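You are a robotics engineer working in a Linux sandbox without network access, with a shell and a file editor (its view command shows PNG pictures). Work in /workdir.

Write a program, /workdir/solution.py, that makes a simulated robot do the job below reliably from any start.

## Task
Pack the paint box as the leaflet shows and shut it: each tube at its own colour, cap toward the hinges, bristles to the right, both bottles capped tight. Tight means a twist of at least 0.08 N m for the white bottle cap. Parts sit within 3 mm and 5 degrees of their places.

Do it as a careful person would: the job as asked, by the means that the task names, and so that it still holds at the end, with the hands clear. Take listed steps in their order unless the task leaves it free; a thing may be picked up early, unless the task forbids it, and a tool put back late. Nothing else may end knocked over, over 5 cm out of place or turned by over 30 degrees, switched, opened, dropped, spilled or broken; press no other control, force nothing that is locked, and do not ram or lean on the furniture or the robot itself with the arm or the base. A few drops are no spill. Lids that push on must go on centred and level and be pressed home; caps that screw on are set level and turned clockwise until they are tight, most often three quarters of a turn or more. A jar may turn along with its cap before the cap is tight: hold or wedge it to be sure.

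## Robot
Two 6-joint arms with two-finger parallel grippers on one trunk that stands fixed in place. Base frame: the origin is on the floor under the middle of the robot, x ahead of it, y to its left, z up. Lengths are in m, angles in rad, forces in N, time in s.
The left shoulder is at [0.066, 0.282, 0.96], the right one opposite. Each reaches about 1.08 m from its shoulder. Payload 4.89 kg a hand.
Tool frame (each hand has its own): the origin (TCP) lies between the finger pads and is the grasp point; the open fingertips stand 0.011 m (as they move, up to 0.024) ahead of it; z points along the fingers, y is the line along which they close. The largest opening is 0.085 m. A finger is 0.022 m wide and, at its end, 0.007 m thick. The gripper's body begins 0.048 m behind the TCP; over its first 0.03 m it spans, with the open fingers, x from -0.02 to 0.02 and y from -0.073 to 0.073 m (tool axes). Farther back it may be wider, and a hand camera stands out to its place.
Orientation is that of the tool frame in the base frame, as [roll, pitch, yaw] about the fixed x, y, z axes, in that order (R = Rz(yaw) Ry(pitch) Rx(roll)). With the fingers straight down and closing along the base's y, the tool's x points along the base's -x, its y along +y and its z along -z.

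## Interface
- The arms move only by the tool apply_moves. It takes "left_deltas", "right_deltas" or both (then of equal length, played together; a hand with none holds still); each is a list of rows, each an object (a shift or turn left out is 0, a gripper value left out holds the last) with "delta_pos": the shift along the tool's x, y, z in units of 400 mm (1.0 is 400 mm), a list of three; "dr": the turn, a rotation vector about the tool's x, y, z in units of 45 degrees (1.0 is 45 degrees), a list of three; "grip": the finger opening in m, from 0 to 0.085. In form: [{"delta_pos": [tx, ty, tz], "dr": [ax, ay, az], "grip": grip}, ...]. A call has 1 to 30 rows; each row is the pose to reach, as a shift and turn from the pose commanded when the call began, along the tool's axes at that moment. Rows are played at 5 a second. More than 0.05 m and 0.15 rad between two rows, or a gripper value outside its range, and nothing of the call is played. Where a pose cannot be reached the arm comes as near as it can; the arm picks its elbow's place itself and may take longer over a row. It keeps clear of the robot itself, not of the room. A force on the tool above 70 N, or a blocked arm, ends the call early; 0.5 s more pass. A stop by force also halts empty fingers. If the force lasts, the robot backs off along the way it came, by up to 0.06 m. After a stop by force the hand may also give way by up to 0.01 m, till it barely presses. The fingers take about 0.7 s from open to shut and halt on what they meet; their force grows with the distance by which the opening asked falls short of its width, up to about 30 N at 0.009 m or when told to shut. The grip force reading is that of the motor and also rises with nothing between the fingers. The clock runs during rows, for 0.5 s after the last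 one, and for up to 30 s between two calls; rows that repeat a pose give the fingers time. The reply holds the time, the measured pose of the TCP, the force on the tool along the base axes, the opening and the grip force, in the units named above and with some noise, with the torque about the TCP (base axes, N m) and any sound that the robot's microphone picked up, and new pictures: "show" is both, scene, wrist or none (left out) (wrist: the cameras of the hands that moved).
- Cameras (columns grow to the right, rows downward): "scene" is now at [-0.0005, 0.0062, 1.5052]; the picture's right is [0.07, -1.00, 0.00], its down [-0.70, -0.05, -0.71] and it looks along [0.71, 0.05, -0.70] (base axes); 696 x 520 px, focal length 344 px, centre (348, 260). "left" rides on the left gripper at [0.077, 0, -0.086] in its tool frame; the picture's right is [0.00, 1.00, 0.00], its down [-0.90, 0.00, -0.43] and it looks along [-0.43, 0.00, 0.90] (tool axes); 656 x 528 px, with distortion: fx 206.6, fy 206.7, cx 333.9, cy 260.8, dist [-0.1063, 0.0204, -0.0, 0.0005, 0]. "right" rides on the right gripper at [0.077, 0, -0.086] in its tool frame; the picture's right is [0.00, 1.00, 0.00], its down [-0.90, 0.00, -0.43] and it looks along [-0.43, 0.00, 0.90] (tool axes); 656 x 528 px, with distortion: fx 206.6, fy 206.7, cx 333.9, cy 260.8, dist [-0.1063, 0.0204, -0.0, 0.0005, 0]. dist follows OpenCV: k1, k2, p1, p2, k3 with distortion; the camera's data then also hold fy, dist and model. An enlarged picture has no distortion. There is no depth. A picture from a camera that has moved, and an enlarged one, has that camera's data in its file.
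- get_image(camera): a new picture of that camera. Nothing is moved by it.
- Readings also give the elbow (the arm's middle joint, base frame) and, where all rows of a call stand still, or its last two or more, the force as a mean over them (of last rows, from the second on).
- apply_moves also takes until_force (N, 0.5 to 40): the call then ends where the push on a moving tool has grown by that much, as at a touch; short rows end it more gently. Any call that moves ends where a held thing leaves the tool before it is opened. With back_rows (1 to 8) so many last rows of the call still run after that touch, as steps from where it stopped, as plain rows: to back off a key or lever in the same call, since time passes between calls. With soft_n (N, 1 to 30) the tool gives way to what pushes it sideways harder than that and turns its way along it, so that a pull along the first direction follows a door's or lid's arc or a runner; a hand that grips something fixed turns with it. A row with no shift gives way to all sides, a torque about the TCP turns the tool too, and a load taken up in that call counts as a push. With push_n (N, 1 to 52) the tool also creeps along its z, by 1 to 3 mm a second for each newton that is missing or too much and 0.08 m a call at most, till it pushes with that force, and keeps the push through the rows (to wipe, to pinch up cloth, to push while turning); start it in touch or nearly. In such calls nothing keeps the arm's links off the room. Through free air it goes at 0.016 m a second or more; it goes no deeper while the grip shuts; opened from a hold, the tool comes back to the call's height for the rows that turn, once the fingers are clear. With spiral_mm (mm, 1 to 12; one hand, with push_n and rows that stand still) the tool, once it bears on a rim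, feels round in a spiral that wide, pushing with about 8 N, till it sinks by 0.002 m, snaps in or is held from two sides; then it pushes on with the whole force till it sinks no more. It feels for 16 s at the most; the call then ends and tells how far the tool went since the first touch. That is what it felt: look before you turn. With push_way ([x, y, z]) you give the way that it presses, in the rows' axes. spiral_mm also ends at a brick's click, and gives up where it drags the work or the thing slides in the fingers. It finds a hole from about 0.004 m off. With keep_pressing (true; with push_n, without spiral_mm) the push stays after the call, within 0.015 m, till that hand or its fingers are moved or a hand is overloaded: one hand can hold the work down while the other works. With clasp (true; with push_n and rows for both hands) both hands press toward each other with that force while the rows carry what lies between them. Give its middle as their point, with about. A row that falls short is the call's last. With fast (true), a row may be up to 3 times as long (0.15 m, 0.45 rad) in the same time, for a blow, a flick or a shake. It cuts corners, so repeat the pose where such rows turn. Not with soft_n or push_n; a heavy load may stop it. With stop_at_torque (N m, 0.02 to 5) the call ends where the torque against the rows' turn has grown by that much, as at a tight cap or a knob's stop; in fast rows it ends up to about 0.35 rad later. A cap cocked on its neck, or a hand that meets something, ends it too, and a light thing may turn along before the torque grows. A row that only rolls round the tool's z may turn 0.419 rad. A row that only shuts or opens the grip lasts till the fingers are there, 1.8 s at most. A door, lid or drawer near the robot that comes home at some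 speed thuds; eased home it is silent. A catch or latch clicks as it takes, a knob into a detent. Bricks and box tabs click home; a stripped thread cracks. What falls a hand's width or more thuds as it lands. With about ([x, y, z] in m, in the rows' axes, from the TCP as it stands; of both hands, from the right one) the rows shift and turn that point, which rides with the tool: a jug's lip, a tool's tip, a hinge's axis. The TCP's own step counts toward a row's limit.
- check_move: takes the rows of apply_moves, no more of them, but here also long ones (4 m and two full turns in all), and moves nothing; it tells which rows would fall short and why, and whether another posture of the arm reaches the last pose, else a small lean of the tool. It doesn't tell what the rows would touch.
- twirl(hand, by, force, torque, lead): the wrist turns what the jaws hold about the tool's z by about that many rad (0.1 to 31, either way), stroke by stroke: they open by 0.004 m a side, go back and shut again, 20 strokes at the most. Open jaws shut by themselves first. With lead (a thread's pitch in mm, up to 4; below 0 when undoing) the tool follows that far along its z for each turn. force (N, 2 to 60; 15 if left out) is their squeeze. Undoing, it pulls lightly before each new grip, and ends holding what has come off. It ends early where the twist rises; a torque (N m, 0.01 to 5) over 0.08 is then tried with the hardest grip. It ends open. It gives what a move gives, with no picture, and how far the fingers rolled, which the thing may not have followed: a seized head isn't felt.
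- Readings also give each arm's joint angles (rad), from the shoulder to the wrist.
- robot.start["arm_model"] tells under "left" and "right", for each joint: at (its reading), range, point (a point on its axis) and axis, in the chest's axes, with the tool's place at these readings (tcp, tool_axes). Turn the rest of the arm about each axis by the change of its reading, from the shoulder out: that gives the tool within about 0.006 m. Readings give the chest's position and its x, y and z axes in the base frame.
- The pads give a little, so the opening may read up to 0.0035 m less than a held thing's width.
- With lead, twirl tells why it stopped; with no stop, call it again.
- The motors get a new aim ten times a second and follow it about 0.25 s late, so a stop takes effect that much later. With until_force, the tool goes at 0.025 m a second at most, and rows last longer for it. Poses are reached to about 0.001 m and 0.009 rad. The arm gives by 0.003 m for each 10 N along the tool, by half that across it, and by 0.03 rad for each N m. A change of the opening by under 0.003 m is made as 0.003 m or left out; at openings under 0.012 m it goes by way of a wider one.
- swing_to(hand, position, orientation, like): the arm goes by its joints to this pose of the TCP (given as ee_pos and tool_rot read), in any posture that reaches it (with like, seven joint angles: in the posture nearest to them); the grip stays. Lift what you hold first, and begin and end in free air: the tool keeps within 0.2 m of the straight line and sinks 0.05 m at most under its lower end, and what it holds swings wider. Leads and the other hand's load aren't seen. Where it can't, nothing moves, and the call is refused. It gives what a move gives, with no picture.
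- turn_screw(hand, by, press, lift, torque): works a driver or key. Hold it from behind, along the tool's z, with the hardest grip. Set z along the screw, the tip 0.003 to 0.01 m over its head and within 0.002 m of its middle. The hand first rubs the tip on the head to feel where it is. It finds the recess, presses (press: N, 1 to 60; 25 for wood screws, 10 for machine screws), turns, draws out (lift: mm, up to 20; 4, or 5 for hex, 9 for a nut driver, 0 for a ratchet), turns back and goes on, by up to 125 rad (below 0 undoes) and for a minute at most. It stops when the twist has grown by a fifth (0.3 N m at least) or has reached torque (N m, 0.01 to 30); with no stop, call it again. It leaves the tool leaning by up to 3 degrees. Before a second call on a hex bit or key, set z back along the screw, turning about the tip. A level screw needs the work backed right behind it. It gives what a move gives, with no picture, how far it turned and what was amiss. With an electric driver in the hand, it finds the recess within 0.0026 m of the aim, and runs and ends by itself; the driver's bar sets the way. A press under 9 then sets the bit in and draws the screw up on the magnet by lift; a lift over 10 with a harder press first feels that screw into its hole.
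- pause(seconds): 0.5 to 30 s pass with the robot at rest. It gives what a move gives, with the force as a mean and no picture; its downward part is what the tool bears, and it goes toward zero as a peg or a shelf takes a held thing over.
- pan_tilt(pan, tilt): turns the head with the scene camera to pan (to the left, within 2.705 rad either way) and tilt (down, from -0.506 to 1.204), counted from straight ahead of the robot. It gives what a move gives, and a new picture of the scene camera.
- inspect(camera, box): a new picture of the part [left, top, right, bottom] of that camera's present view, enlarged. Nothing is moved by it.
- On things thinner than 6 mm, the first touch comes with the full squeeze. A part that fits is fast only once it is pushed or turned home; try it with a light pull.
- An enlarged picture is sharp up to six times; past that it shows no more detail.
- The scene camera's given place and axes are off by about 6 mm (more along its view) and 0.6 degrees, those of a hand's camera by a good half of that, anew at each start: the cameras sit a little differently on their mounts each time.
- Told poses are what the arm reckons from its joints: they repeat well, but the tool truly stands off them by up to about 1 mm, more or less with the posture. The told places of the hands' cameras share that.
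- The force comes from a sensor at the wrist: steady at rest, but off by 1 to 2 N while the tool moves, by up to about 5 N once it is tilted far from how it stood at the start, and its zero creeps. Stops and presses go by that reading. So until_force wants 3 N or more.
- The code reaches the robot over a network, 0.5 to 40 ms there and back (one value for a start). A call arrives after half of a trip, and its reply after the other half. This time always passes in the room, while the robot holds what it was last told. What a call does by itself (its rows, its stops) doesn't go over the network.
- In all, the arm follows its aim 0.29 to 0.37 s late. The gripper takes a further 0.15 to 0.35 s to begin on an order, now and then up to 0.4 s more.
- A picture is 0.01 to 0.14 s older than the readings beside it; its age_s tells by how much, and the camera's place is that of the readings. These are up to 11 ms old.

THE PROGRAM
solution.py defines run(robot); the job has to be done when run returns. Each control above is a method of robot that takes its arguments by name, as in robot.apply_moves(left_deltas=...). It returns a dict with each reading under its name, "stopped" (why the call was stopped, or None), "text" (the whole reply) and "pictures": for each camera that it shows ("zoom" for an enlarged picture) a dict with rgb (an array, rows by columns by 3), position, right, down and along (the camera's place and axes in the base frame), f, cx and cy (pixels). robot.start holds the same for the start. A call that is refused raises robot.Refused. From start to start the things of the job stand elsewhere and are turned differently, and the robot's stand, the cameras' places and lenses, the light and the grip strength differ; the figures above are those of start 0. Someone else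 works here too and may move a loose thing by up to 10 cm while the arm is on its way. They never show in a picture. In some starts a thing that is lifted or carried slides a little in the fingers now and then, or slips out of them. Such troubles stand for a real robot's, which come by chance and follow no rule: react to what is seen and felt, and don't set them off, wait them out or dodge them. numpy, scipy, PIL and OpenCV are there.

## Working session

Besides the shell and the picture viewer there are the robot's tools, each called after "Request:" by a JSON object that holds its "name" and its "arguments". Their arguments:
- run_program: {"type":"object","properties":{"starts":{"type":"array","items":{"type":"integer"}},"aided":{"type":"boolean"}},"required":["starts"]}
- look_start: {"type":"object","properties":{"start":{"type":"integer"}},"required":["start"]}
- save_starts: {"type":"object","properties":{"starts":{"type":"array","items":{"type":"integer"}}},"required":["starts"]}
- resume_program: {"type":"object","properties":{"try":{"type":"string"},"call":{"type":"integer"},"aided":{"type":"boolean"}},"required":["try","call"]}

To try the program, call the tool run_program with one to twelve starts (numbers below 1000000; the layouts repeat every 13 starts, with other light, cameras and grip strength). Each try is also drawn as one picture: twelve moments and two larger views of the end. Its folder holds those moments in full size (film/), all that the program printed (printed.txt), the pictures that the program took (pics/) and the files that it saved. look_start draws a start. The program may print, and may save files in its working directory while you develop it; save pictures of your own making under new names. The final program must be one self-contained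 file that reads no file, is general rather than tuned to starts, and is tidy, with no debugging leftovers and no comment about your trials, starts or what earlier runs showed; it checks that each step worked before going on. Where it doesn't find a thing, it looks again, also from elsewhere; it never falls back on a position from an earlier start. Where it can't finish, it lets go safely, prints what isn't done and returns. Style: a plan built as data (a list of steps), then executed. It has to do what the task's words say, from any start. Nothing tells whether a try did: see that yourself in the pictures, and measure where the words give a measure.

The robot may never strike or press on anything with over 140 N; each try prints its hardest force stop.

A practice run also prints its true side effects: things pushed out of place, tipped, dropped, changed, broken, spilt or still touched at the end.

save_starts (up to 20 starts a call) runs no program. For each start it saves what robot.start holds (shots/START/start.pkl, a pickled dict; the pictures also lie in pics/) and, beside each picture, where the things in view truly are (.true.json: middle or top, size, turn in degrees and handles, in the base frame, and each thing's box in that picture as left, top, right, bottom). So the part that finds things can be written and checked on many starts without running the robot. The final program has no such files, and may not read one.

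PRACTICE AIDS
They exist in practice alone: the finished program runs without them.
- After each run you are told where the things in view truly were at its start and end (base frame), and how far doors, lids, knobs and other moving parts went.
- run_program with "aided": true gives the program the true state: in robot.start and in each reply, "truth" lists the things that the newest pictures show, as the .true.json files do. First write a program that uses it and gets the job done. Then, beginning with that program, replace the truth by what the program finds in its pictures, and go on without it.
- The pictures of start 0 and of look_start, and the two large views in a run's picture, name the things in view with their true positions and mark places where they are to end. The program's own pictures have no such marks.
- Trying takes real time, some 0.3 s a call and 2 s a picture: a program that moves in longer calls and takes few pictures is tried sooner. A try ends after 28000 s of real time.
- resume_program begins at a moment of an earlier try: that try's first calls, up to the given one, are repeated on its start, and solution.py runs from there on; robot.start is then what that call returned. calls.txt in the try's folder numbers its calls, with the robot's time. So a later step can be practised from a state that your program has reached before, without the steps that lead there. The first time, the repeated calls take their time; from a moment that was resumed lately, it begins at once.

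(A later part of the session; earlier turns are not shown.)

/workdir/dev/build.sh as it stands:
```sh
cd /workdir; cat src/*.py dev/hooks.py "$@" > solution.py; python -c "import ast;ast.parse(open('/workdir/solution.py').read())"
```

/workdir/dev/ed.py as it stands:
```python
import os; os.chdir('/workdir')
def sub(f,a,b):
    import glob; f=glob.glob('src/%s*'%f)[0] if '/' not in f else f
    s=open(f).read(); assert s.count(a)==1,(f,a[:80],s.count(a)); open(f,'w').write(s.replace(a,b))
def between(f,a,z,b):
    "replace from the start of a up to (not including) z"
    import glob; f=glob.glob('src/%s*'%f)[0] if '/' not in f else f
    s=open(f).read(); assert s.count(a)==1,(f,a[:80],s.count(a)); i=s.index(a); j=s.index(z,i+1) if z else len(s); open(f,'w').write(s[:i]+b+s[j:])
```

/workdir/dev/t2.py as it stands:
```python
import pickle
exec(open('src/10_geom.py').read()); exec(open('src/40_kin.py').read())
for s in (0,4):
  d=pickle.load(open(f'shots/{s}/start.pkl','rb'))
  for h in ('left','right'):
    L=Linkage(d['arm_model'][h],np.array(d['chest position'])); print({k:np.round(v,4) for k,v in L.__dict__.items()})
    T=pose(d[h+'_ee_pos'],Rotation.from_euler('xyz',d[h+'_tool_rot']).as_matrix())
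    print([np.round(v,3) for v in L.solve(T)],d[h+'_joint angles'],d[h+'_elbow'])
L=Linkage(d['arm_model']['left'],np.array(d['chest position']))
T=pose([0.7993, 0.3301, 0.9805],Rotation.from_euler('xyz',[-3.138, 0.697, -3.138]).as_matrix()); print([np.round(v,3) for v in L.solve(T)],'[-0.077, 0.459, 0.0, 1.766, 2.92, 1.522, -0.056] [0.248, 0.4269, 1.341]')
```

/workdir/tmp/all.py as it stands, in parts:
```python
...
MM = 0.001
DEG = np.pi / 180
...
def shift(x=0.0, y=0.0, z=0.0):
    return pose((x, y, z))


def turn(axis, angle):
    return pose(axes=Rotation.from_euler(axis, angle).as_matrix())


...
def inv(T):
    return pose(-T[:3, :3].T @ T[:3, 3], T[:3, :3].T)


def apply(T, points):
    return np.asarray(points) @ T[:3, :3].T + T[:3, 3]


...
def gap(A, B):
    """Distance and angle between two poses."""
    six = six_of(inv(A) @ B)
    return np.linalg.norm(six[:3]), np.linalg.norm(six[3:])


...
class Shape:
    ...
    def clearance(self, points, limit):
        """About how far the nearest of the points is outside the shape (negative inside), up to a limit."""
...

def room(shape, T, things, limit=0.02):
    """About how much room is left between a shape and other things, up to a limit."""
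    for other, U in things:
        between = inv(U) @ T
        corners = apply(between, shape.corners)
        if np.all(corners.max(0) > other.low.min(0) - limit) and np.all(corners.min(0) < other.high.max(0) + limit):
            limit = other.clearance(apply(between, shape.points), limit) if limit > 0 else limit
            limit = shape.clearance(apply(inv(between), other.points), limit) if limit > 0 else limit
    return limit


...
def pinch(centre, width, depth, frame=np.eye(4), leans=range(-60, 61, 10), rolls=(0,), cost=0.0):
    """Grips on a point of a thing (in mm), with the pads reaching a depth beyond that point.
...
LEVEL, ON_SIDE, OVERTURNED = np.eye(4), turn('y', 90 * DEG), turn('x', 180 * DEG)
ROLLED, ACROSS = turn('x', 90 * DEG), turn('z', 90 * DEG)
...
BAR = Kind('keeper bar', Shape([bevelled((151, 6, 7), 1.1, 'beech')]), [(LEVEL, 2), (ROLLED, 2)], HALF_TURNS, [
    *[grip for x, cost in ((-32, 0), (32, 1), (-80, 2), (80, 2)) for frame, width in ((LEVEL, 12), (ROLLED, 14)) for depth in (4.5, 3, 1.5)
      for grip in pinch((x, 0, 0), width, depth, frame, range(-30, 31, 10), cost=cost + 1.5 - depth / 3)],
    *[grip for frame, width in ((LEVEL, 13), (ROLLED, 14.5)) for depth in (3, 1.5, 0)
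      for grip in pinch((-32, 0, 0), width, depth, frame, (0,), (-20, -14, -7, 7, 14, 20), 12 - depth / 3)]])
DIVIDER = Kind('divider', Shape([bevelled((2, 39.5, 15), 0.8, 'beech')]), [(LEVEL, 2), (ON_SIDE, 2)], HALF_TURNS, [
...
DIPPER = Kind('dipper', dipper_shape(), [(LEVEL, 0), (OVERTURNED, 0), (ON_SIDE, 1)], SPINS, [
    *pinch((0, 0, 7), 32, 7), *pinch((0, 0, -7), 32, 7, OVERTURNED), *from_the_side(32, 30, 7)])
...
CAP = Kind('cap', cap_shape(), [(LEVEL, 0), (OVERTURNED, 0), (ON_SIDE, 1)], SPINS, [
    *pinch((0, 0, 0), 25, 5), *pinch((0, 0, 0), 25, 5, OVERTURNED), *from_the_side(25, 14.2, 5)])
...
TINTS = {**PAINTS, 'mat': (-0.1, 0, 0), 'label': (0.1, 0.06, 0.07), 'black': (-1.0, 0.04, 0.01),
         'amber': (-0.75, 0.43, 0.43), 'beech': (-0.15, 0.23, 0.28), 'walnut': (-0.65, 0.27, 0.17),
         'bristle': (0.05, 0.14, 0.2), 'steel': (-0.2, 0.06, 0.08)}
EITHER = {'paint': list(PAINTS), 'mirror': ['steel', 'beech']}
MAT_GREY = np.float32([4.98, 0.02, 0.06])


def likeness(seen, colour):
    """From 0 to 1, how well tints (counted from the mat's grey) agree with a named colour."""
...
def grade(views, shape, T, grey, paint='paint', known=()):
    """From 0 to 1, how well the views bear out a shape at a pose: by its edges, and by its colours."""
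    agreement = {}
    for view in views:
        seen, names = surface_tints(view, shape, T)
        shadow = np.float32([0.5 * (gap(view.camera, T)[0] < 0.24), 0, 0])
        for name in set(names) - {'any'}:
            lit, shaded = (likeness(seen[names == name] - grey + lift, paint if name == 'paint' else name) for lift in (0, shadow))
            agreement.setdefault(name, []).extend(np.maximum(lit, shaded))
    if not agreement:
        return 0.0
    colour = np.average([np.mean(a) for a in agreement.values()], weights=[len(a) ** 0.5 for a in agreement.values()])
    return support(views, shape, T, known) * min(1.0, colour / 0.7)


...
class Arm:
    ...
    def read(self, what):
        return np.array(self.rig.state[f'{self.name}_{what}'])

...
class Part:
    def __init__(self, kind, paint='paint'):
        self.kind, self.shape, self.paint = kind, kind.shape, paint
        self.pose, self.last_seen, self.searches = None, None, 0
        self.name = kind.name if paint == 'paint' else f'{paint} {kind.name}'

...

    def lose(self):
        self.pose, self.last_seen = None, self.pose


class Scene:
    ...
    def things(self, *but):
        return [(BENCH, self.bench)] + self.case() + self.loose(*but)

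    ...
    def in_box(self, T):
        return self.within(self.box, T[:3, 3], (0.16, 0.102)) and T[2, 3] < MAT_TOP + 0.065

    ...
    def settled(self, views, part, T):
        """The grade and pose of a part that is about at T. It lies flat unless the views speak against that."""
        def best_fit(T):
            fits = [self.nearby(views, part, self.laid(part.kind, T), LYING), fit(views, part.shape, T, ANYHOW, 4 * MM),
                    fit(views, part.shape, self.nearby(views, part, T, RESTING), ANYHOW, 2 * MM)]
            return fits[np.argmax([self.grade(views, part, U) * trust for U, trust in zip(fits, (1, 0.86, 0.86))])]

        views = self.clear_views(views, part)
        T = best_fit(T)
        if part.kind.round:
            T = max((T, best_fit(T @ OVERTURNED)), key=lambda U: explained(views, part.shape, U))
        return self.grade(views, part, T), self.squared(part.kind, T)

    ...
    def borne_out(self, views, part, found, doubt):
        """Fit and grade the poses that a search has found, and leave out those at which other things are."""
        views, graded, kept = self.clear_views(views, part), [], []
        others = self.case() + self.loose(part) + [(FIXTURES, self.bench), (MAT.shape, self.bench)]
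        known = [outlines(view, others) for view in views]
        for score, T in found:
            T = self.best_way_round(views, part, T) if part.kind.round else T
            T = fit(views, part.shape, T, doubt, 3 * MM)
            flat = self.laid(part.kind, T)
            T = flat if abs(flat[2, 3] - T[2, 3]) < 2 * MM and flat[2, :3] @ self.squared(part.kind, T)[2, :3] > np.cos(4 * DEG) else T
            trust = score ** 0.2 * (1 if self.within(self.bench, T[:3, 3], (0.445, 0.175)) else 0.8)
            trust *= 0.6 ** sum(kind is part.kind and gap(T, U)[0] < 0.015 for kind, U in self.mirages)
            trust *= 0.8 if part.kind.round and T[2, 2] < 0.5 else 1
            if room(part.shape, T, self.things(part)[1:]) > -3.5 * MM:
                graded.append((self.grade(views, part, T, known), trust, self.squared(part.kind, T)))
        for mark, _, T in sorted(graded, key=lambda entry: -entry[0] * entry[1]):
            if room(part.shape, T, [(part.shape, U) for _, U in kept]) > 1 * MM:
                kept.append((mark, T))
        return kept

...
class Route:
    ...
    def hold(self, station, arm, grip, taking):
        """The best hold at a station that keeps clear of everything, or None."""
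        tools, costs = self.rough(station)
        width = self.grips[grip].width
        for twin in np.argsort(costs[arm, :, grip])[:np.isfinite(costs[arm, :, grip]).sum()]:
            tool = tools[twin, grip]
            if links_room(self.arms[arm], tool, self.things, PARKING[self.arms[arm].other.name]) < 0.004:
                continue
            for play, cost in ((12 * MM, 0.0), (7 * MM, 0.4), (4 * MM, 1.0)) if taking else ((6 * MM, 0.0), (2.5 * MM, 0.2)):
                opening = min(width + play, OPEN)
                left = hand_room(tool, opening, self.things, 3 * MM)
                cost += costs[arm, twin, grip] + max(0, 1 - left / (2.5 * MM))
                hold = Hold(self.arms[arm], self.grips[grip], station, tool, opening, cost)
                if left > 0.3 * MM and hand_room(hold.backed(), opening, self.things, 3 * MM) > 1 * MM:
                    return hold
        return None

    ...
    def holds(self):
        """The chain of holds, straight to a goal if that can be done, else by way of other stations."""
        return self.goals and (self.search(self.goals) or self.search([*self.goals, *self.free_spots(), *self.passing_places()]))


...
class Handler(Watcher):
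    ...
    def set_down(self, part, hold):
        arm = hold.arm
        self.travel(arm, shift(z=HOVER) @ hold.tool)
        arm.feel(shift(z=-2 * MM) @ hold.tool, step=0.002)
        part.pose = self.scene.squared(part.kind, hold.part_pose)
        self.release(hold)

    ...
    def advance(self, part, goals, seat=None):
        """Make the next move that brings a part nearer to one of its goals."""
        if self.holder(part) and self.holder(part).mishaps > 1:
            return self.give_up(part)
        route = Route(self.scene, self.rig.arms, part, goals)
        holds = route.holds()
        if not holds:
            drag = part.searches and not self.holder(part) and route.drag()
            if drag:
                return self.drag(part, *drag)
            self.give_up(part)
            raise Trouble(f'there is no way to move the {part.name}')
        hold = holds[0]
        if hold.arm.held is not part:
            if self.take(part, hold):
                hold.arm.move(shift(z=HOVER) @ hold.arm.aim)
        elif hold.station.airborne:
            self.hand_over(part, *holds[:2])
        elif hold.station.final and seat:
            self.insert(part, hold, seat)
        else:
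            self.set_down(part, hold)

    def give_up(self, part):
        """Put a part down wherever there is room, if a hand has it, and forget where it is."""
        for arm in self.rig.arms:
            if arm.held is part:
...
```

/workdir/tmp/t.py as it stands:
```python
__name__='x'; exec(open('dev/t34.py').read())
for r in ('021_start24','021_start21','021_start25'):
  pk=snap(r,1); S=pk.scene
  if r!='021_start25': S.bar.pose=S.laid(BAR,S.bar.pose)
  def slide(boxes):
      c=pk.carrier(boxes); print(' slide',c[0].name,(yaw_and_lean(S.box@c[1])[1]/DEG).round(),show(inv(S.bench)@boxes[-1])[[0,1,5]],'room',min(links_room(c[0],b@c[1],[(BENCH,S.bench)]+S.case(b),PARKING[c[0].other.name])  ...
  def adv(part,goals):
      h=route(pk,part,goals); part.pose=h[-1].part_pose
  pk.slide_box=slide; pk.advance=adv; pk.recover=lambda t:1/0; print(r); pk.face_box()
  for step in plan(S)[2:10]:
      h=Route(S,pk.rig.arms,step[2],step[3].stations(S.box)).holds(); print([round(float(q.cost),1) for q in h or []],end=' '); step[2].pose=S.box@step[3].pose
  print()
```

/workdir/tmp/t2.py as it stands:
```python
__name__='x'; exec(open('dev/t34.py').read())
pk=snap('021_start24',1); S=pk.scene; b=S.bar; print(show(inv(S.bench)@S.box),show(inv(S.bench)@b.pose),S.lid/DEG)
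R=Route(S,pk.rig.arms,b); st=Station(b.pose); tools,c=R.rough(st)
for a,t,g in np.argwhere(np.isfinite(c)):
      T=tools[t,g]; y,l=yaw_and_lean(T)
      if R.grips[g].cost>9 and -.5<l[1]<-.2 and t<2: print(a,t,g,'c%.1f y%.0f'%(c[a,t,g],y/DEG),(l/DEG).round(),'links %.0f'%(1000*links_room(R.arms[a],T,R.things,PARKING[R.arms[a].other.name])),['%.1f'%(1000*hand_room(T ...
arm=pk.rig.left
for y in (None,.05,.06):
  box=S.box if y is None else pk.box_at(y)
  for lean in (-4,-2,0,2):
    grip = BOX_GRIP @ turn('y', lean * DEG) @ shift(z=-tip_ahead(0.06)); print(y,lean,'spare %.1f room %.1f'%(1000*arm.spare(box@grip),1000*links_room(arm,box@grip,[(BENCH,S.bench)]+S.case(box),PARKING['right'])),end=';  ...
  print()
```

```bash
cd /workdir && cat > tmp/e.py <<'E'
exec(open('dev/ed.py').read())
sub('25_',"""for frame, width in ((LEVEL, 13), (ROLLED, 14.5)) for depth in (3, 1.5, 0)
      for grip in pinch((-32, 0, 0), width, depth, frame, (0,), (-20, -14, -7, 7, 14, 20), 12 - depth / 3)]])""",
"""for frame, width in ((LEVEL, 13), (ROLLED, 14.5)) for up in (0, 1, 2)
      for grip in pinch((-32, 0, 0), width, 2.5, frame @ shift(z=up * MM), (0,), (-20, -17, -14, -7, 7, 14, 17, 20), 11 + up / 2)]])""")
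sub('35_',"'amber': (-0.75, 0.43, 0.43)","'amber': (-0.75, 0.49, 0.53)")
sub('35_',"MAT_GREY = np.float32([4.98, 0.02, 0.06])","MAT_GREY = np.float32([4.98, 0.02, 0.06])\nSHADOWS = np.float32([(0, 0, 0), (-0.45, 0.03, 0.03), (-0.85, 0.08, 0.08)])")
between('35_',"        shadow = np.float32([0.5","    if not agreement","""        shadows = SHADOWS if gap(view.camera, T)[0] < 0.24 else SHADOWS[:1]
        for name in set(names) - {'any'}:
            alike = likeness(seen[names == name] - grey - shadows[:, None], paint if name == 'paint' else name)
            agreement.setdefault(name, []).extend(alike.max(0))
""")
sub('55_',"""        if part.kind.round:
            T = max((T, best_fit""","""        if part.kind is DIPPER or part.kind is CAP and not self.in_box(T):
            T = max((T, best_fit""")
between('10_',"def room(shape",None,'''def room(shape, T, things, limit=0.02, least=0.0):
    """About how much room is left between a shape and other things, told only between a least value and a limit."""
    for other, U in things:
        between = inv(U) @ T
        corners = apply(between, shape.corners)
        if np.all(corners.max(0) > other.low.min(0) - limit) and np.all(corners.min(0) < other.high.max(0) + limit):
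            limit = other.clearance(apply(between, shape.points), limit) if limit > least else limit
            limit = shape.clearance(apply(inv(between), other.points), limit) if limit > least else limit
    return limit
''')
sub('55_',"            if room(part.shape, T, self.things(part)[1:]) > -3.5 * MM:","            if any(room(part.shape, shift(z=up) @ T, self.things(part)[1:], 0, -2.5 * MM) > -2.5 * MM for up in (0, 2 * MM)):")
sub('55_',"self.pose, self.last_seen, self.searches = None, None, 0","self.pose, self.last_seen, self.searches, self.tried = None, None, 0, []")
sub('60_',"""                cost += costs[arm, twin, grip] + max(0, 1 - left / (2.5 * MM))
""","""                cost += costs[arm, twin, grip] + max(0, 1 - left / (2.5 * MM)) + 2 * self.part.failures(tool)
""")
sub('55_',"""    def lose(self):
""","""    def failures(self, tool):
        \"\"\"How often a try at this part with about this pose of the tool has gone wrong.\"\"\"
        return sum(np.all(np.less(gap(tool, T), (0.008, 8 * DEG))) for T in self.tried)

    def lose(self):
""")
sub('72_',"""        hold = holds[0]
        if hold.arm.held""","""        hold = holds[0]
        part.tried.append(hold.tool)
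        if hold.arm.held""")
sub('72_',"""        else:
            self.set_down(part, hold)

    def give_up""","""        else:
            self.set_down(part, hold)
        part.tried.pop()

    def give_up""")
E
python tmp/e.py; time python tmp/t2.py 2>&1 | tail -40 | head -24; time python tmp/t.py 2>&1 | tail -20
```

```text
[  0.65  41.95   0.27   0.01   0.02 178.29] [   0.1  -143.      6.32   -0.39    0.2   179.74] 94.89595399010192
0 0 173 c11.8 y89 [ -1. -14.] links 30 ['0.3', '20.0', '-1.5'] False
0 0 174 c11.9 y89 [ -1. -17.] links 30 ['-0.5', '20.0', '3.5'] False
0 0 175 c12.1 y89 [ -1. -20.] links 30 ['-1.2', '20.0', '8.7'] False
0 0 181 c12.3 y89 [ -1. -14.] links 30 ['1.3', '20.0', '-1.6'] False
0 0 182 c12.4 y89 [ -1. -17.] links 30 ['0.5', '20.0', '3.5'] True
0 0 183 c12.6 y89 [ -1. -20.] links 30 ['-0.2', '20.0', '8.7'] False
0 0 189 c12.8 y89 [ -1. -14.] links 30 ['2.2', '20.0', '-1.7'] False
0 0 190 c12.9 y89 [ -1. -17.] links 30 ['1.5', '20.0', '3.4'] True
0 0 191 c13.1 y89 [ -1. -20.] links 30 ['0.8', '20.0', '8.6'] True
1 0 173 c11.8 y89 [ -1. -14.] links 30 ['0.3', '20.0', '-1.5'] False
1 0 174 c11.9 y89 [ -1. -17.] links 30 ['-0.5', '20.0', '3.5'] False
1 0 175 c12.1 y89 [ -1. -20.] links 30 ['-1.2', '20.0', '8.7'] False
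1 0 181 c12.3 y89 [ -1. -14.] links 30 ['1.3', '20.0', '-1.6'] False
1 0 182 c12.4 y89 [ -1. -17.] links 30 ['0.5', '20.0', '3.5'] True
1 0 183 c12.6 y89 [ -1. -20.] links 30 ['-0.2', '20.0', '8.7'] False
1 0 189 c12.8 y89 [ -1. -14.] links 30 ['2.2', '20.0', '-1.7'] False
1 0 190 c12.9 y89 [ -1. -17.] links 30 ['1.5', '20.0', '3.4'] True
1 0 191 c13.1 y89 [ -1. -20.] links 30 ['0.8', '20.0', '8.6'] True
None -4 spare -1000.0 room 28.2; None -2 spare -1000.0 room 18.6; None 0 spare -1000.0 room 9.1; None 2 spare -1000.0 room -0.3; 
0.05 -4 spare -1000.0 room 28.2; 0.05 -2 spare -1000.0 room 18.6; 0.05 0 spare -1000.0 room 9.1; 0.05 2 spare -1000.0 room -0.3; 
0.06 -4 spare -1000.0 room 23.9; 0.06 -2 spare -1000.0 room 18.5; 0.06 0 spare -1000.0 room 9.0; 0.06 2 spare -1000.0 room -0.3; 
021_start24
keeper bar 0s l(0.68,-0.00) y89 l-0/-17 o12 c13.1 | l(0.60,-0.30) y89 l-0/-17 o6 c13.0
 slide left [-0.  0.] [ -0.   -30.   -87.92] room 0.009 spare 0.013
Traceback (most recent call last):
  File "/workdir/tmp/t.py", line 9, in <module>
    pk.slide_box=slide; pk.advance=adv; pk.recover=lambda t:1/0; print(r); pk.face_box()
                                                                           ~~~~~~~~~~~^^
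  File "/workdir/tmp/all.py", line 1918, in face_box
    self.persist(facing, self.turn_box, 24, 'the box does not face the robot')
    ~~~~~~~~~~~~^^^^^^^^^^^^^^^^^^^^^^^^^^^^^^^^^^^^^^^^^^^^^^^^^^^^^^^^^^^^^^
  File "/workdir/tmp/all.py", line 1804, in persist
    attempt()
    ~~~~~~~^^
  File "/workdir/tmp/all.py", line 1905, in turn_box
    return self.slide_box(stage)
           ~~~~~~~~~~~~~~^^^^^^^
  File "/workdir/tmp/t.py", line 6, in slide
    c=pk.carrier(boxes); print(' slide',c[0].name,(yaw_and_lean(S.box@c[1])[1]/DEG).round(),show(inv(S.bench)@boxes[-1])[[0,1,5]],'room',min(links_room(c[0],b@c[1],[(BENCH,S.bench)]+S.case(b),PARKING[c[0].other.name]) for b in [S.box]+boxes).round(3),'spare',c[0].spare(np.array([S.box]+boxes)@c[1]).min().round(3)); S.move_box(boxes[-1])
                                                                                                                                         ^^^^^^^^^^^^^^^^^^^^^^^^^^^^^^^^^^^^^^^^^^^^^^^^^^^^^^^^^^^^^^^^^^^^^^^^^^^^^^^^^^^^^^^^^^^^^^^^^^^^^^^^^^^^^^
AttributeError: 'float' object has no attribute 'round'
real	0m1.203s
user	0m1.331s
sys	0m0.050s

real	0m1.916s
user	0m2.045s
sys	0m0.044s
```

```bash
cd /workdir && cat > tmp/e.py <<'E'
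exec(open('dev/ed.py').read())
between('72_',"        # The bar's narrow","    def release","""        if part.kind is BAR:
            # The bar rolls till two sides lie on the pads, and the opening tells which two those are.
            roll = turn('x', np.arctan2(arm.in_hand[1, 2], arm.in_hand[1, 1]))
            arm.in_hand = arm.in_hand @ roll @ (LEVEL if arm.width < 13 * MM else ROLLED)

""")
E
python tmp/e.py; sed -i "s/for b in \[S.box\]+boxes).round(3)/for b in [S.box]+boxes)/" tmp/t.py; time python tmp/t.py 2>&1 | tail -20; grep -h -A6 "route keeper" runs/01[7-9]*/log.txt runs/02*/log.txt | grep "jaws [35]\.0" | cut -c1-60
```

```text
021_start24
keeper bar 0s l(0.68,-0.00) y89 l-0/-17 o12 c13.1 | l(0.60,-0.30) y89 l-0/-17 o6 c13.0
 slide left [-0.  0.] [ -0.   -30.   -87.92] room 0.009079419927889042 spare 0.013
 slide left [ 0. -0.] [-0. 15. -0.] room 0.03 spare 0.028
[0.0, 1.0] [0.1, 0.7] [0.1, 0.8] [0.1, 0.7] [0.2, 0.9] [0.3, 1.1] [0.4, 1.3] [0.6, 2.0] 
021_start21
 slide left [-0. -0.] [   0.     72.   -175.76] room 0.01024950365399998 spare 0.021
keeper bar 0s l(0.68,0.08) y89 l0/-0 o12 c0.3 | l(0.60,-0.21) y89 l0/-0 o6 c0.3
 slide left [ 0. -0.] [  0.   -30.   -87.88] room 0.01024950365399998 spare 0.021
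 slide left [ 0. -0.] [ 0. 15. -0.] room 0.03 spare 0.08
[0.0, 1.0] [0.1, 0.7] [0.1, 0.7] [0.1, 0.7] [0.1, 0.7] [0.2, 0.7] [0.1, 0.8] [0.2, 1.2] 
021_start25
bottle 0s r(0.94,-0.20) y-90 l11/-1 o12 c0.6 | r(0.61,-0.23) y0 l-0/10 o6 c0.1
keeper bar 0s l(0.64,-0.03) y74 l-0/-9 o12 c0.3 | l(0.61,0.35) y-90 l0/-0 o6 c0.3
 slide left [-0.  0.] [  0.   -30.   -89.34] room 0.010705975561959478 spare 0.016
 slide left [ 0. -0.] [-0. 15. -0.] room 0.03 spare 0.023
[0.0, 1.0] [0.1, 0.7] [0.1, 0.8] [0.1, 0.7] [0.2, 0.9] [0.2, 1.1] [0.4, 1.4] [0.6, 2.1] 
  286/205   jaws 3.0 -> 11.9 25.4 [-1.4  0.3  1.2]
  315/225   jaws 3.0 -> 12.0 24.3 [ 0.2 -1.   0. ]
  278/204   jaws 3.0 -> 11.9 25.8 [-0.6  0.1  1.2]
  355/238   jaws 3.0 -> 11.8 33.1 [0.1 0.2 1. ]
  296/209   jaws 5.0 -> 14.1 28.5 [ 0.7 -0.2  0.4]
  317/221   jaws 3.0 -> 12.0 27.8 [-1.7  1.6  3.8]
   77/28   jaws 3.0 -> 12.0 18.0 [-0.7 -0.7  0.5]
  301/215   jaws 5.0 -> 12.0 25.1 [ 0.1  0.2 -0.4]
  318/224   jaws 3.0 -> 14.5 41.0 [ 1.9 -3.   0.8]
  339/237   jaws 3.0 -> 14.1 39.7 [ 1.6 -1.6  1.2]
  551/341   jaws 3.0 -> 11.9 28.7 [0.8 0.3 0.6]
  291/209   jaws 3.0 -> 12.0 25.3 [ 0.3 -0.5  1.3]
  640/383   jaws 3.0 -> 12.2 31.4 [ 0.1 -0.5  0.7]
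   80/28   jaws 3.0 -> 12.0 27.9 [-0.1 -0.2  0.7]
real	0m8.575s
user	0m8.667s
sys	0m0.060s
```

```bash
cd /workdir && sh dev/build.sh && df -h /workdir | tail -1 && du -sh runs
```

```text
/dev/vda        252G  3.1G   79G   4% /
1.7G	runs
```

Request:
{"name": "run_program", "arguments": {"starts": [37,38,29,26], "aided": true}}

```text
start 37: the program ran to its end; ended at 1275 s after 768 calls; force stops 0; side effects: none; picture: runs/022_start37/film.png
truly, at the start (base frame, m): walnut paint box middle [0.871, 0.023, 0.771], turned 87.0 degrees; small white paint tube middle [0.9, 0.361, 0.758], turned -86.0 degrees; small yellow paint tube middle [0.759, 0.302, 0.758], turned -86.0 degrees; small ochre paint tube middle [0.898, 0.239, 0.758], turned -91.0 degrees; small orange paint tube middle [0.761, 0.424, 0.758], turned -96.0 degrees; small crimson paint tube middle [0.899, 0.299, 0.758], turned -96.0 degrees; small violet paint tube middle [0.758, 0.241, 0.758], turned -96.0 degrees; small blue paint tube middle [0.76, 0.363, 0.758], turned -91.0 degrees; small umber paint tube middle [0.901, 0.422, 0.758], turned -91.0 degrees; tube keeper bar middle [0.686, 0.027, 0.759], turned -91.0 degrees; box divider middle [0.907, -0.372, 0.767], turned -91.0 degrees; box dipper middle [0.937, -0.317, 0.767], turned -96.0 degrees; square medium bottle middle [0.91, -0.2, 0.777], turned -76.0 degrees; square medium bottle middle [0.934, -0.252, 0.777], turned -91.0 degrees; short black brush middle [0.699, -0.278, 0.768], turned -91.0 degrees; short black brush middle [0.739, -0.279, 0.768], turned -91.0 degrees
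truly, at the end (base frame, m): walnut paint box middle [0.841, 0.024, 0.771], turned -92.0 degrees; small white paint tube middle [0.891, 0.151, 0.764], turned -91.0 degrees; small yellow paint tube middle [0.889, 0.113, 0.764], turned -91.0 degrees; small ochre paint tube middle [0.889, 0.077, 0.764], turned -91.0 degrees; small orange paint tube middle [0.888, 0.041, 0.764], turned -92.0 degrees; small crimson paint tube middle [0.887, 0.005, 0.764], turned -91.0 degrees; small violet paint tube middle [0.885, -0.031, 0.764], turned -92.0 degrees; small blue paint tube middle [0.884, -0.067, 0.764], turned -91.0 degrees; small umber paint tube middle [0.885, -0.103, 0.764], turned -91.0 degrees; tube keeper bar middle [0.854, 0.023, 0.781], turned -92.0 degrees; box divider middle [0.787, 0.016, 0.773], turned -92.0 degrees; box dipper middle [0.785, -0.014, 0.773], turned -37.0 degrees; square medium bottle middle [0.783, -0.103, 0.783], turned -1.0 degrees; square medium bottle middle [0.785, -0.057, 0.783], turned 0.0 degrees; short black brush middle [0.815, 0.098, 0.782], turned -92.0 degrees; short black brush middle [0.878, -0.328, 0.756], turned -180.0 degrees
there is no way to move the crimson tube
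there is no way to move the brush
Stopped, as the brush is not in its place. Not done: lay a brush in the racks; shut the lid

start 38: the program ran to its end; ended at 1052 s after 665 calls; force stops 0; side effects: none; picture: runs/022_start38/film.png
truly, at the start (base frame, m): walnut paint box middle [0.868, -0.008, 0.771], turned 91.0 degrees; small white paint tube middle [0.89, 0.351, 0.758], turned -85.0 degrees; small yellow paint tube middle [0.75, 0.29, 0.758], turned -85.0 degrees; small ochre paint tube middle [0.89, 0.229, 0.758], turned -90.0 degrees; small orange paint tube middle [0.749, 0.412, 0.758], turned -95.0 degrees; small crimson paint tube middle [0.89, 0.29, 0.758], turned -95.0 degrees; small violet paint tube middle [0.75, 0.229, 0.758], turned -95.0 degrees; small blue paint tube middle [0.75, 0.351, 0.758], turned -90.0 degrees; small umber paint tube middle [0.889, 0.412, 0.758], turned -90.0 degrees; tube keeper bar middle [0.649, -0.002, 0.756], turned 74.0 degrees; box divider middle [0.911, -0.381, 0.767], turned -90.0 degrees; box dipper middle [0.621, -0.328, 0.755], turned 67.0 degrees; square medium bottle middle [0.935, -0.201, 0.777], turned -90.0 degrees; square medium bottle middle [0.948, -0.304, 0.777], turned 52.0 degrees; short black brush middle [0.7, -0.291, 0.768], turned -90.0 degrees; short black brush middle [0.74, -0.291, 0.768], turned -90.0 degrees
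truly, at the end (base frame, m): walnut paint box middle [0.832, 0.014, 0.771], turned -89.0 degrees; small white paint tube middle [0.877, 0.141, 0.764], turned -89.0 degrees; small yellow paint tube middle [0.877, 0.105, 0.764], turned -89.0 degrees; small ochre paint tube middle [0.878, 0.068, 0.764], turned -89.0 degrees; small orange paint tube middle [0.879, 0.032, 0.764], turned -89.0 degrees; small crimson paint tube middle [0.879, -0.004, 0.764], turned -90.0 degrees; small violet paint tube middle [0.879, -0.041, 0.764], turned -88.0 degrees; small blue paint tube middle [0.88, -0.076, 0.764], turned -89.0 degrees; small umber paint tube middle [0.879, -0.111, 0.764], turned -90.0 degrees; tube keeper bar middle [0.845, 0.013, 0.781], turned -89.0 degrees; box dipper middle [0.78, -0.027, 0.773], turned 7.0 degrees; short black brush middle [0.779, 0.087, 0.782], turned -89.0 degrees; short black brush middle [0.751, 0.087, 0.783], turned -89.0 degrees; short black brush middle [0.804, 0.087, 0.782], turned -90.0 degrees
the keeper bar did not go in
the keeper bar did not go in
the bottle is not where it was

start 29: the program ran to its end; ended at 441 s after 318 calls; force stops 0; side effects: paints orange broken; picture: runs/022_start29/film.png
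truly, at the start (base frame, m): walnut paint box middle [0.813, 0.015, 0.771], turned -88.0 degrees; small white paint tube middle [0.864, 0.354, 0.758], turned -83.0 degrees; small yellow paint tube middle [0.726, 0.289, 0.758], turned -83.0 degrees; small ochre paint tube middle [0.867, 0.232, 0.758], turned -88.0 degrees; small orange paint tube middle [0.722, 0.41, 0.758], turned -93.0 degrees; small crimson paint tube middle [0.865, 0.292, 0.758], turned -93.0 degrees; small violet paint tube middle [0.727, 0.228, 0.758], turned -93.0 degrees; small blue paint tube middle [0.724, 0.35, 0.758], turned -88.0 degrees; small umber paint tube middle [0.862, 0.414, 0.758], turned -88.0 degrees; tube keeper bar middle [0.665, 0.011, 0.759], turned -88.0 degrees; box divider middle [0.904, -0.378, 0.767], turned -88.0 degrees; box dipper middle [0.612, -0.262, 0.756], turned -89.0 degrees; square medium bottle middle [0.924, -0.197, 0.777], turned -88.0 degrees; square medium bottle middle [0.967, -0.28, 0.777], turned 13.0 degrees; short black brush middle [0.692, -0.294, 0.768], turned -88.0 degrees; short black brush middle [0.732, -0.293, 0.768], turned -88.0 degrees
truly, at the end (base frame, m): walnut paint box middle [0.813, 0.015, 0.771], turned -88.0 degrees; small white paint tube middle [0.855, 0.141, 0.764], turned -88.0 degrees; small yellow paint tube middle [0.857, 0.106, 0.764], turned -89.0 degrees; small ochre paint tube middle [0.857, 0.069, 0.764], turned -88.0 degrees; small orange paint tube middle [0.703, 0.479, 0.746], turned 111.0 degrees; small crimson paint tube middle [0.865, 0.292, 0.758], turned -93.0 degrees; small violet paint tube middle [0.727, 0.228, 0.758], turned -93.0 degrees; small blue paint tube middle [0.724, 0.35, 0.758],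 turned -88.0 degrees; small umber paint tube middle [0.862, 0.414, 0.758], turned -88.0 degrees; tube keeper bar middle [0.665, 0.011, 0.759], turned -88.0 degrees; box divider middle [0.904, -0.378, 0.767], turned -88.0 degrees; box dipper middle [0.612, -0.262, 0.756], turned -89.0 degrees; square medium bottle middle [0.924, -0.197, 0.777], turned -88.0 degrees; square medium bottle middle [0.967, -0.28, 0.777], turned 13.0 degrees; short black brush middle [0.692, -0.294, 0.769], turned -88.0 degrees; short black brush middle [0.732, -0.293, 0.769], turned -88.0 degrees
the fingers did not close on the orange tube
the fingers did not close on the orange tube
the fingers did not close on the orange tube
the fingers did not close on the orange tube
the fingers did not close on the orange tube
the fingers did not close on the orange tube
the fingers did not close on the orange tube
the fingers did not close on the orange tube
the fingers did not close on the orange tube
the fingers did not close on the orange tube
the fingers did not close on the orange tube
the fingers did not close on the orange tube
the fingers did not close on the orange tube
the fingers did not close on the orange tube
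the fingers did not close on the orange tube
the fingers did not close on the orange tube
the fingers did not close on the orange tube
the fingers did not close on the orange tube
the fingers did not close on the orange tube
the fingers did not close on the orange tube
the fingers did not close on the orange tube
the orange tube is not where it was
Stopped, as the orange tube is not in its place. Not done: lay the orange tube in its slot; lay the crimson tube in its slot; lay the violet tube in its slot; lay the blue tube in its slot; lay the umber tube in its slot; lay the keeper bar over the tubes; slide the divider in; stand the dipper in its socket; stand a bottle in its socket; stand a bottle in its socket; screw a cap on tight; screw a cap on tight; lay a brush in the racks; lay a brush in the racks; lay a brush in the racks; shut the lid

start 26: the program ran to its end; ended at 1045 s after 606 calls; force stops 0; side effects: none; picture: runs/022_start26/film.png
truly, at the start (base frame, m): walnut paint box middle [0.829, 0.086, 0.771], turned -93.0 degrees; small white paint tube middle [0.909, 0.419, 0.758], turned -88.0 degrees; small yellow paint tube middle [0.766, 0.366, 0.758], turned -88.0 degrees; small ochre paint tube middle [0.902, 0.297, 0.758], turned -93.0 degrees; small orange paint tube middle [0.773, 0.488, 0.758], turned -98.0 degrees; small crimson paint tube middle [0.905, 0.358, 0.758], turned -98.0 degrees; small violet paint tube middle [0.762, 0.305, 0.758], turned -98.0 degrees; small blue paint tube middle [0.769, 0.427, 0.758], turned -93.0 degrees; small umber paint tube middle [0.913, 0.48, 0.758], turned -93.0 degrees; tube keeper bar middle [0.654, 0.077, 0.757], turned -82.0 degrees; box divider middle [0.886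, -0.313, 0.767], turned -93.0 degrees; box dipper middle [0.815, -0.402, 0.755], turned 122.0 degrees; square medium bottle middle [0.921, -0.135, 0.777], turned -93.0 degrees; square medium bottle middle [0.958, -0.206, 0.777], turned -133.0 degrees; short black brush middle [0.681, -0.211, 0.768], turned -93.0 degrees; short black brush middle [0.721, -0.213, 0.768], turned -93.0 degrees
truly, at the end (base frame, m): walnut paint box middle [0.829, 0.086, 0.771], turned -93.0 degrees; small white paint tube middle [0.882, 0.209, 0.764], turned -93.0 degrees; small yellow paint tube middle [0.88, 0.173, 0.764], turned -93.0 degrees; small ochre paint tube middle [0.878, 0.137, 0.764], turned -93.0 degrees; small orange paint tube middle [0.876, 0.102, 0.764], turned -94.0 degrees; small crimson paint tube middle [0.874, 0.065, 0.764], turned -93.0 degrees; small violet paint tube middle [0.872, 0.029, 0.764], turned -93.0 degrees; small blue paint tube middle [0.87, -0.006, 0.764], turned -93.0 degrees; small umber paint tube middle [0.867, -0.041, 0.764], turned -93.0 degrees; tube keeper bar middle [0.841, 0.085, 0.781], turned -93.0 degrees; box divider middle [0.775, 0.079, 0.773], turned -93.0 degrees; box dipper middle [0.772, 0.049, 0.773], turned -177.0 degrees; square medium bottle middle [0.77, 0.006, 0.783], turned -92.0 degrees; square medium bottle middle [0.767, -0.04, 0.783], turned -92.0 degrees; short black brush middle [0.714, 0.027, 0.756], turned -94.0 degrees; short black brush middle [0.721, -0.213, 0.769], turned -93.0 degrees
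the left arm was stopped: stopped in row 10 (left hand): the held thing left the tool; the commanded pose is now the measured one
Stopped, as the brush is not in its place. Not done: lay a brush in the racks; lay a brush in the racks; shut the lid
```

```bash
cd /workdir; awk '/step 5/{f=1} f' runs/022_start29/log.txt | head -60 | cut -c1-200
```

```text
  133/80 == step 5 lay the orange tube in its slot
  133/80 route orange tube 0s l(0.75,0.41) y-3 l-2/-9 o12 c0.1 | l(0.88,0.03) y2 l0/-10 o2 c1.1
  137/84   settled v29 orange tube [91, 91, 91] [-0.4  0.8  1.8  0.8  1.5 -0.2]
  137/84     err [1.3 1.  0.1]
  142/87   feel -0.3 [ 0.4 -0.6 -0.3] [0.  0.1 0.6]
  145/88    > apply_moves stopped in row 2 (left hand): the held thing left the tool; the commanded pose is now the measured one
  145/88   jaws 17.0 -> 25.6 1.7 [0.2 0.2 0.5]
  146/89   jaws 33.5 -> 33.7 0.1 [0.  0.  0.6]
  147/90 TROUBLE the fingers did not close on the orange tube [91, 91] [91, 91]
  149/91 route orange tube 0s l(0.74,0.41) y-3 l-1/-20 o12 c0.3 | l(0.88,0.03) y2 l1/-20 o2 c1.3
  152/95   settled v31 orange tube [47, 45, 47] [ -1.9   1.2  -3.9   4.8 -28.1  -2.4]
  152/95     err [ 3.1  2.8 -3.7]
  152/95 route orange tube 0s l(0.74,0.41) y-7 l-11/-25 o12 c1.5 | l(0.88,0.03) y-2 l20/-20 o2 c2.0
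  155/99   settled v33 orange tube [35, 43, 40] [ 0.9 -0.5  4.7 -5.2 27.8  0.7]
  155/99     err [1.7 4.4 0.7]
  155/99 route orange tube 0s l(0.74,0.41) y-5 l-2/-20 o12 c0.3 | l(0.88,0.03) y2 l1/-20 o2 c1.3
  159/103   settled v35 orange tube [44, 44, 40] [ 0.   0.3 -0.3  0.  -0.  -0.2]
  159/103     err [2.  4.3 0.4]
  162/105   feel -0.0 [ 0.1  0.5 -0. ] [0.2 0.1 0.4]
  164/106   jaws 17.0 -> 17.6 0.1 [0.3 0.1 0.4]
  165/107   jaws 33.5 -> 33.7 0.0 [0.2 0.1 0.3]
  167/108 TROUBLE the fingers did not close on the orange tube [44, 40] [48, 44]
  168/109 route orange tube 0s l(0.74,0.41) y-5 l-3/-30 o12 c0.6 | l(0.88,0.03) y2 l1/-30 o2 c1.7
  171/113   settled v37 orange tube [45, 44, 41] [-1.7 -0.4  0.1 -0.   0.3  2. ]
  171/113     err [1.7 4.1 0.5]
  175/115   feel 0.7 [0.3 0.4 0.7] [0.1 0.4 0.5]
  176/116   jaws 17.0 -> 17.6 0.0 [0.2 0.3 0.6]
  178/117   jaws 33.5 -> 33.7 0.0 [0.1 0.4 0.5]
  179/118 TROUBLE the fingers did not close on the orange tube [44, 41] [47, 43]
  181/119 route orange tube 0s l(0.74,0.41) y177 l-1/-20 o12 c0.8 | l(0.88,0.03) y-178 l1/-20 o2 c1.9
  190/124   settled v39 orange tube [44, 44, 44] [-1.6  0.2  0.1 -0.   0.1  0.6]
  190/124     err [1.9 3.7 0.6]
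  197/129   feel -0.0 [-0.   0.5 -0. ] [0.4 0.5 0.6]
  198/130   jaws 17.0 -> 17.6 0.1 [0.4 0.5 0.6]
  200/131   jaws 33.5 -> 33.7 0.0 [0.2 0.4 0.7]
  201/132 TROUBLE the fingers did not close on the orange tube [44, 44] [44, 44]
  202/133 route orange tube 1s l(0.75,0.41) y-4 l9/-15 o12 c0.5 | l(0.88,0.03) y0 l10/-15 o2 c1.5
  211/138   settled v41 orange tube [45, 45, 43] [-1.6 -0.4 -0.1  0.   0.3  2.3]
  211/138     err [1.6 4.2 0.5]
  217/142   feel -0.6 [-0.2 -0.2 -0.6] [0.2 0.3 0.9]
  219/143   jaws 17.0 -> 17.6 0.0 [0.3 0.4 0.8]
  220/144   jaws 33.5 -> 33.7 0.0 [0.1 0.3 0.6]
  222/145 TROUBLE the fingers did not close on the orange tube [45, 43] [48, 46]
  223/146 route orange tube 0s l(0.75,0.42) y-0 l-0/-10 o12 c0.1 | l(0.88,0.03) y2 l0/-10 o2 c1.1
  226/150   settled v43 orange tube [47, 48, 47] [-1.9 -0.2  0.  -0.   0.3  1.9]
  226/150     err [1.4 4.2 0.5]
  230/152   feel -0.3 [ 0.3 -0.3 -0.3] [0.2 0.4 0.4]
  232/153   jaws 17.0 -> 17.6 0.0 [-0.2  0.1  0.5]
  233/154   jaws 33.5 -> 33.7 0.0 [0.2 0.4 0.5]
  234/155 TROUBLE the fingers did not close on the orange tube [48, 47] [49, 48]
  236/156 route orange tube 0s l(0.74,0.42) y2 l1/-20 o12 c0.3 | l(0.88,0.03) y2 l1/-20 o2 c1.3
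  238/160   settled v45 orange tube [44, 44, 44] [-1.3 -0.2  0.2 -0.   0.1  1.1]
  238/160     err [1.1 4.5 0.7]
  242/162   feel -0.5 [ 0.2 -0.1 -0.5] [0.4 0.2 0.3]
  244/163   jaws 17.0 -> 17.6 0.0 [0.3 0.4 0.5]
  245/164   jaws 33.5 -> 33.7 0.0 [0.3 0.4 0.6]
  246/165 TROUBLE the fingers did not close on the orange tube [44, 44] [49, 48]
  248/166 route orange tube 0s l(0.74,0.42) y3 l1/-30 o12 c0.6 | l(0.88,0.03) y2 l1/-30 o2 c1.7
  251/170   settled v47 orange tube [40, 40, 40] [-1.6 -0.2  0.2 -0.   0.2  1.4]
  251/170     err [0.8 4.  0.9]
```

```bash
cd /workdir && awk '/step 18/{f=1} f' runs/022_start37/log.txt | head -50 | cut -c1-200; echo; awk '/step 18/{f=1} f' runs/022_start26/log.txt | head -50 | cut -c1-200
```

```text
  866/565 == step 18 lay a brush in the racks
  866/565 route brush 0s r(0.78,-0.26) y90 l10/-0 o12 c0.4 | r(0.79,0.11) y88 l10/-0 o6 c0.9
  872/569   settled v159 brush [57, 56, 57] [-0.1  1.8 -0.5 18.  -1.5 -0.1]
  872/569     err [39.8 -0.6 -0.3]
  872/569 route brush 0s r(0.77,-0.26) y-89 l9/-18 o12 c0.5 | r(0.79,0.11) y-92 l10/-0 o6 c0.9
  880/574   settled v161 brush [70, 70, 65] [  0.3   0.3  -0.1 -18.    1.4  -0.2]
  880/574     err [40.1 -0.8 -0.3]
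  880/574 route brush 0s r(0.78,-0.26) y89 l10/-0 o12 c0.4 | r(0.79,0.11) y88 l10/-0 o6 c0.9
  889/579   settled v163 brush [58, 59, 52] [-0.2 -0.2 -0.   0.  -0.  -0. ]
  889/579     err [39.9 -0.6 -0.4]
  894/582   feel -0.5 [-0.3 -0.3 -0.5] [ 0.7  0.2 -0.8]
  896/583   jaws -0.4 -> 9.0 37.7 [ 0.5  0.3 -0.6]
  897/584 route brush 0s r(0.79,0.11) y88 l10/-0 o6 c1.0
  900/586   box v164 True [-0.5 -0.  -0.1  0.   0.  -0.1]
  900/587   load v165 [57, 63] [-0.3  0.4  0.6 -0.1 -0.  -0.2] err [-25.4   2.4  43.2]
  902/589   box v166 True [-0.1  0.   0.1  0.  -0.  -0. ]
  902/590   load v167 [56, 55] [-0.1 -0.3 -0.1  0.  -0.   0. ] err [-25.    2.4  10.2]
  910/595   feel 0.7 [0.2 0.9 0.7] [ 1.2 -0.3 -0.3]
  912/596   jaws 15.0 -> 14.4 0.0 [ 0.9 -0.5 -0.2]
  913/598   box v168 True [ 0.2 -0.2 -0.1 -0.   0.   0. ]
  913/598 seated brush True [58] [-0.4 -0.   0.9 -0.  -1.4  0.8] err [-25.7   2.3   0.5]
  913/598 == step 19 lay a brush in the racks
  913/598 route brush 1s r(0.75,-0.27) y83 l31/22 o12 c1.7 | r(0.77,0.11) y82 l31/21 o3 c3.0
  919/602   settled v170 brush [57, 63, 63] [-0.5  1.6 -0.8  1.4 -0.9  0.3]
  919/602     err [-0.3  0.2 -0.8]
  924/605   feel -0.2 [ 0.1 -0.6 -0.2] [ 2.3  0.8 -1. ]
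  926/606   jaws -0.4 -> 9.0 37.0 [ 2.2  0.6 -1.1]
  927/607 route brush 1s 
  939/609   feel -0.1 [-0.1  0.1 -0.1] [ 1.7 -0.6 -0.1]
  940/610   jaws 15.0 -> 14.4 0.1 [ 1.7 -0.2 -0.4]
  942/611 TROUBLE there is no way to move the brush [63, 63] [63, 63]
  951/618   box v173 True [-1.5 -0.3 -0.5 -0.   0.   0. ]
  951/618   find_near v173 brush [25, 25, 33, 35] [ 762.9 -333.   755.2   -9.1   -0.4 -179.3] err [-0.1  0.  -1.8]
  951/618 route brush 1s 
  951/618   drag ('right', array([ 762.9, -333. ,  783.9,  180. ,    0. ,  180. ]), array([30.,  0.,  0.]))
  960/622   settled v175 brush [63, 65, 60] [-0.8  0.2  1.1  9.1  0.4  0.3]
  960/622     err [ 0.7 -0.3 -0.8]
  964/624    > apply_moves stopped in row 9 (right hand): touch
  964/624   feel 15.7 [ 0.8 -0.5 15.7] [0.9 0.  0.8]
  970/625   press [-0.6  0.6  0.4] [-0.4 -0.5  2.3] [-0.   0.1  0. ]
  979/632   box v178 True [ 0.1 -0.1  0.  -0.   0.   0. ]
  979/632   find_near v178 brush [16, 17, 20, 33] [ 780.4 -331.6  756.3    0.     0.  -179.5] err [1.4 0.4 0.3]
  979/632 route brush 8s 
  979/632   drag ('right', array([ 780.4, -331.6,  784.9,  180. ,    0. ,  180. ]), array([30.,  0.,  0.]))
  995/636   settled v180 brush [63, 61, 57] [ 0.4  0.1 -0.1  0.   0.   0.2]
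  995/636     err [1.1 0.3 0.2]
  999/638    > apply_moves stopped in row 8 (right hand): touch
  999/638   feel 14.8 [-0.2  0.3 14.8] [ 0.7 -0.3  1.1]
 1005/639   press [-0.1  0.4 -0.3] [-0.6  0.   2.7] [-0.   0.1  0. ]
 1014/646   box v183 True [ 0.1 -0.8 -0.2 -0.   0.   0. ]

  665/433 == step 18 lay a brush in the racks
  665/433 route brush 0s l(0.68,-0.19) y87 l0/-0 o12 c0.3 | l(0.78,0.18) y87 l0/0 o6 c0.8
  670/437   settled v130 brush [66, 66, 59] [-1.3 -0.   0.4  0.   0.   0.4]
  670/437     err [ 0.8  1.6 -2.6]
  676/442   feel -0.0 [ 0.4 -0.  -0. ] [-0.1 -0.6  0.7]
  678/443   jaws -0.4 -> 8.4 37.6 [-0.3 -0.5  0.8]
  679/444 route brush 0s l(0.78,0.18) y86 l-0/-0 o6 c0.8
  682/445    > apply_moves stopped in row 10 (left hand): the held thing left the tool; the commanded pose is now the measured one
  682/445 TROUBLE the left arm was stopped: stopped in row 10 (left hand): the held thing left the tool; the commanded pose is now the measured one [66, 59] [66, 59]
  693/452   box v133 True [-0.   0.1  0.1 -0.  -0.   0.1]
  693/452   find_near v133 brush [69, 69, 69, 72] [716.1  26.5 755.4  11.8   1.  -94.5] err [ 0.1  0.5 -1.6]
  693/452 route brush 3s 
  693/452   drag ('left', array([ 696.2,   26.5,  796.8, -180. ,   55. , -180. ]), array([-26.,  15.,   0.]))
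  705/456   settled v135 brush [58, 76, 76] [ -0.5   0.9   0.9 -11.8  -1.   -0.3]
  705/456     err [ 0.8  0.9 -0.6]
  710/458   feel -0.5 [-0.1  0.6 -0.5] [-2.2  3.8  2.9]
  716/459   press [ -0.1   0.2 -18. ] [-1.6  3.2  2.8] [-0.3  0.1 -0.4]
  726/466   box v138 True [-0.3  0.   0.1  0.  -0.   0. ]
  726/466   find_near v138 brush [46, 50, 55, 57] [713.8  27.6 756.9  21.7   0.7 -94.2] err [-2.2  1.6 -0.1]
  726/466 route brush 2s 
  726/466   drag ('left', array([ 698.1,   27.6,  786.1, -180. ,   40. , -180. ]), array([-15.,  26.,   0.]))
  738/470   settled v140 brush [55, 64, 69] [  0.1   2.3  -1.4 -21.7  -0.9  -0.6]
  738/470     err [ 0.4  1.4 -0.6]
  742/472    > apply_moves stopped in row 13 (left hand): touch
  742/472   feel 7.7 [0.2 0.1 7.7] [-1.2  2.   2.3]
  748/473   press [-0.3  0.1 -8.6] [-1.2  2.1  4.1] [-0.2 -0.1 -0.3]
  758/480   box v143 True [-0.1  0.1  0.2 -0.   0.  -0. ]
  758/480   find_near v143 brush [55, 64, 69, 69] [713.8  28.  757.9 -18.7   0.3 -94.5] err [-2.2  2.   1.9]
  758/480 route brush 2s 
  758/480   drag ('left', array([ 698.2,   28. ,  786.7, -180. ,   40. , -180. ]), array([-15.,  26.,   0.]))
  769/484   settled v145 brush [57, 48, 57] [ 0.2  1.5 -1.3 18.7 -0.5  1.7]
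  769/484     err [-1.2  1.8  0.2]
  774/486    > apply_moves stopped in row 13 (left hand): touch
  774/486   feel 6.6 [0.1 0.4 6.6] [-1.7  2.3  2.4]
  780/487   press [-0.2  0.1 -9.2] [-0.8  2.3  3.7] [-0.2 -0.1 -0.3]
  789/494   box v148 True [ 0.3  0.  -0.4  0.  -0.  -0.1]
  789/494   find_near v148 brush [48, 57, 57, 57] [715.5  26.9 754.6  -6.3  -1.4 -94. ] err [-0.5  0.9 -1.4]
  789/494 route brush 2s 
  789/494   drag ('left', array([ 699.9,   26.9,  782.1, -140. ,    0. ,  -90. ]), array([-26.,  15.,   0.]))
  800/498   settled v150 brush [42, 48, 64] [-0.   1.2  2.1  6.2  1.4 -0.7]
  800/498     err [0.9 0.9 0.5]
  804/500    > apply_moves stopped in row 10 (left hand): touch
  804/500   feel 12.1 [-0.5  0.1 12.1] [-1.6  2.5  1.5]
  810/501   press [-0.3 -0.2 -8.8] [-1.2  3.3  4.4] [-0.3 -0.1 -0.3]
  822/508   box v153 True [-0.2 -0.   0.2 -0.   0.   0.1]
  822/508   find_near v153 brush [53, 53, 56, 64] [712.3  27.4 756.2  16.7  -0.2 -93.3] err [-1.7  1.4 -0.8]
  822/508 route brush 3s 
  822/508   drag ('left', array([ 704. ,   27.4,  786.4, -180. ,   20. , -180. ]), array([-15.,  26.,   0.]))
  834/512   settled v155 brush [59, 75, 75] [ 0.1  2.6 -1.1 17.  -0.4 -0.7]
  834/512     err [ 1.1  1.1 -1.1]
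```

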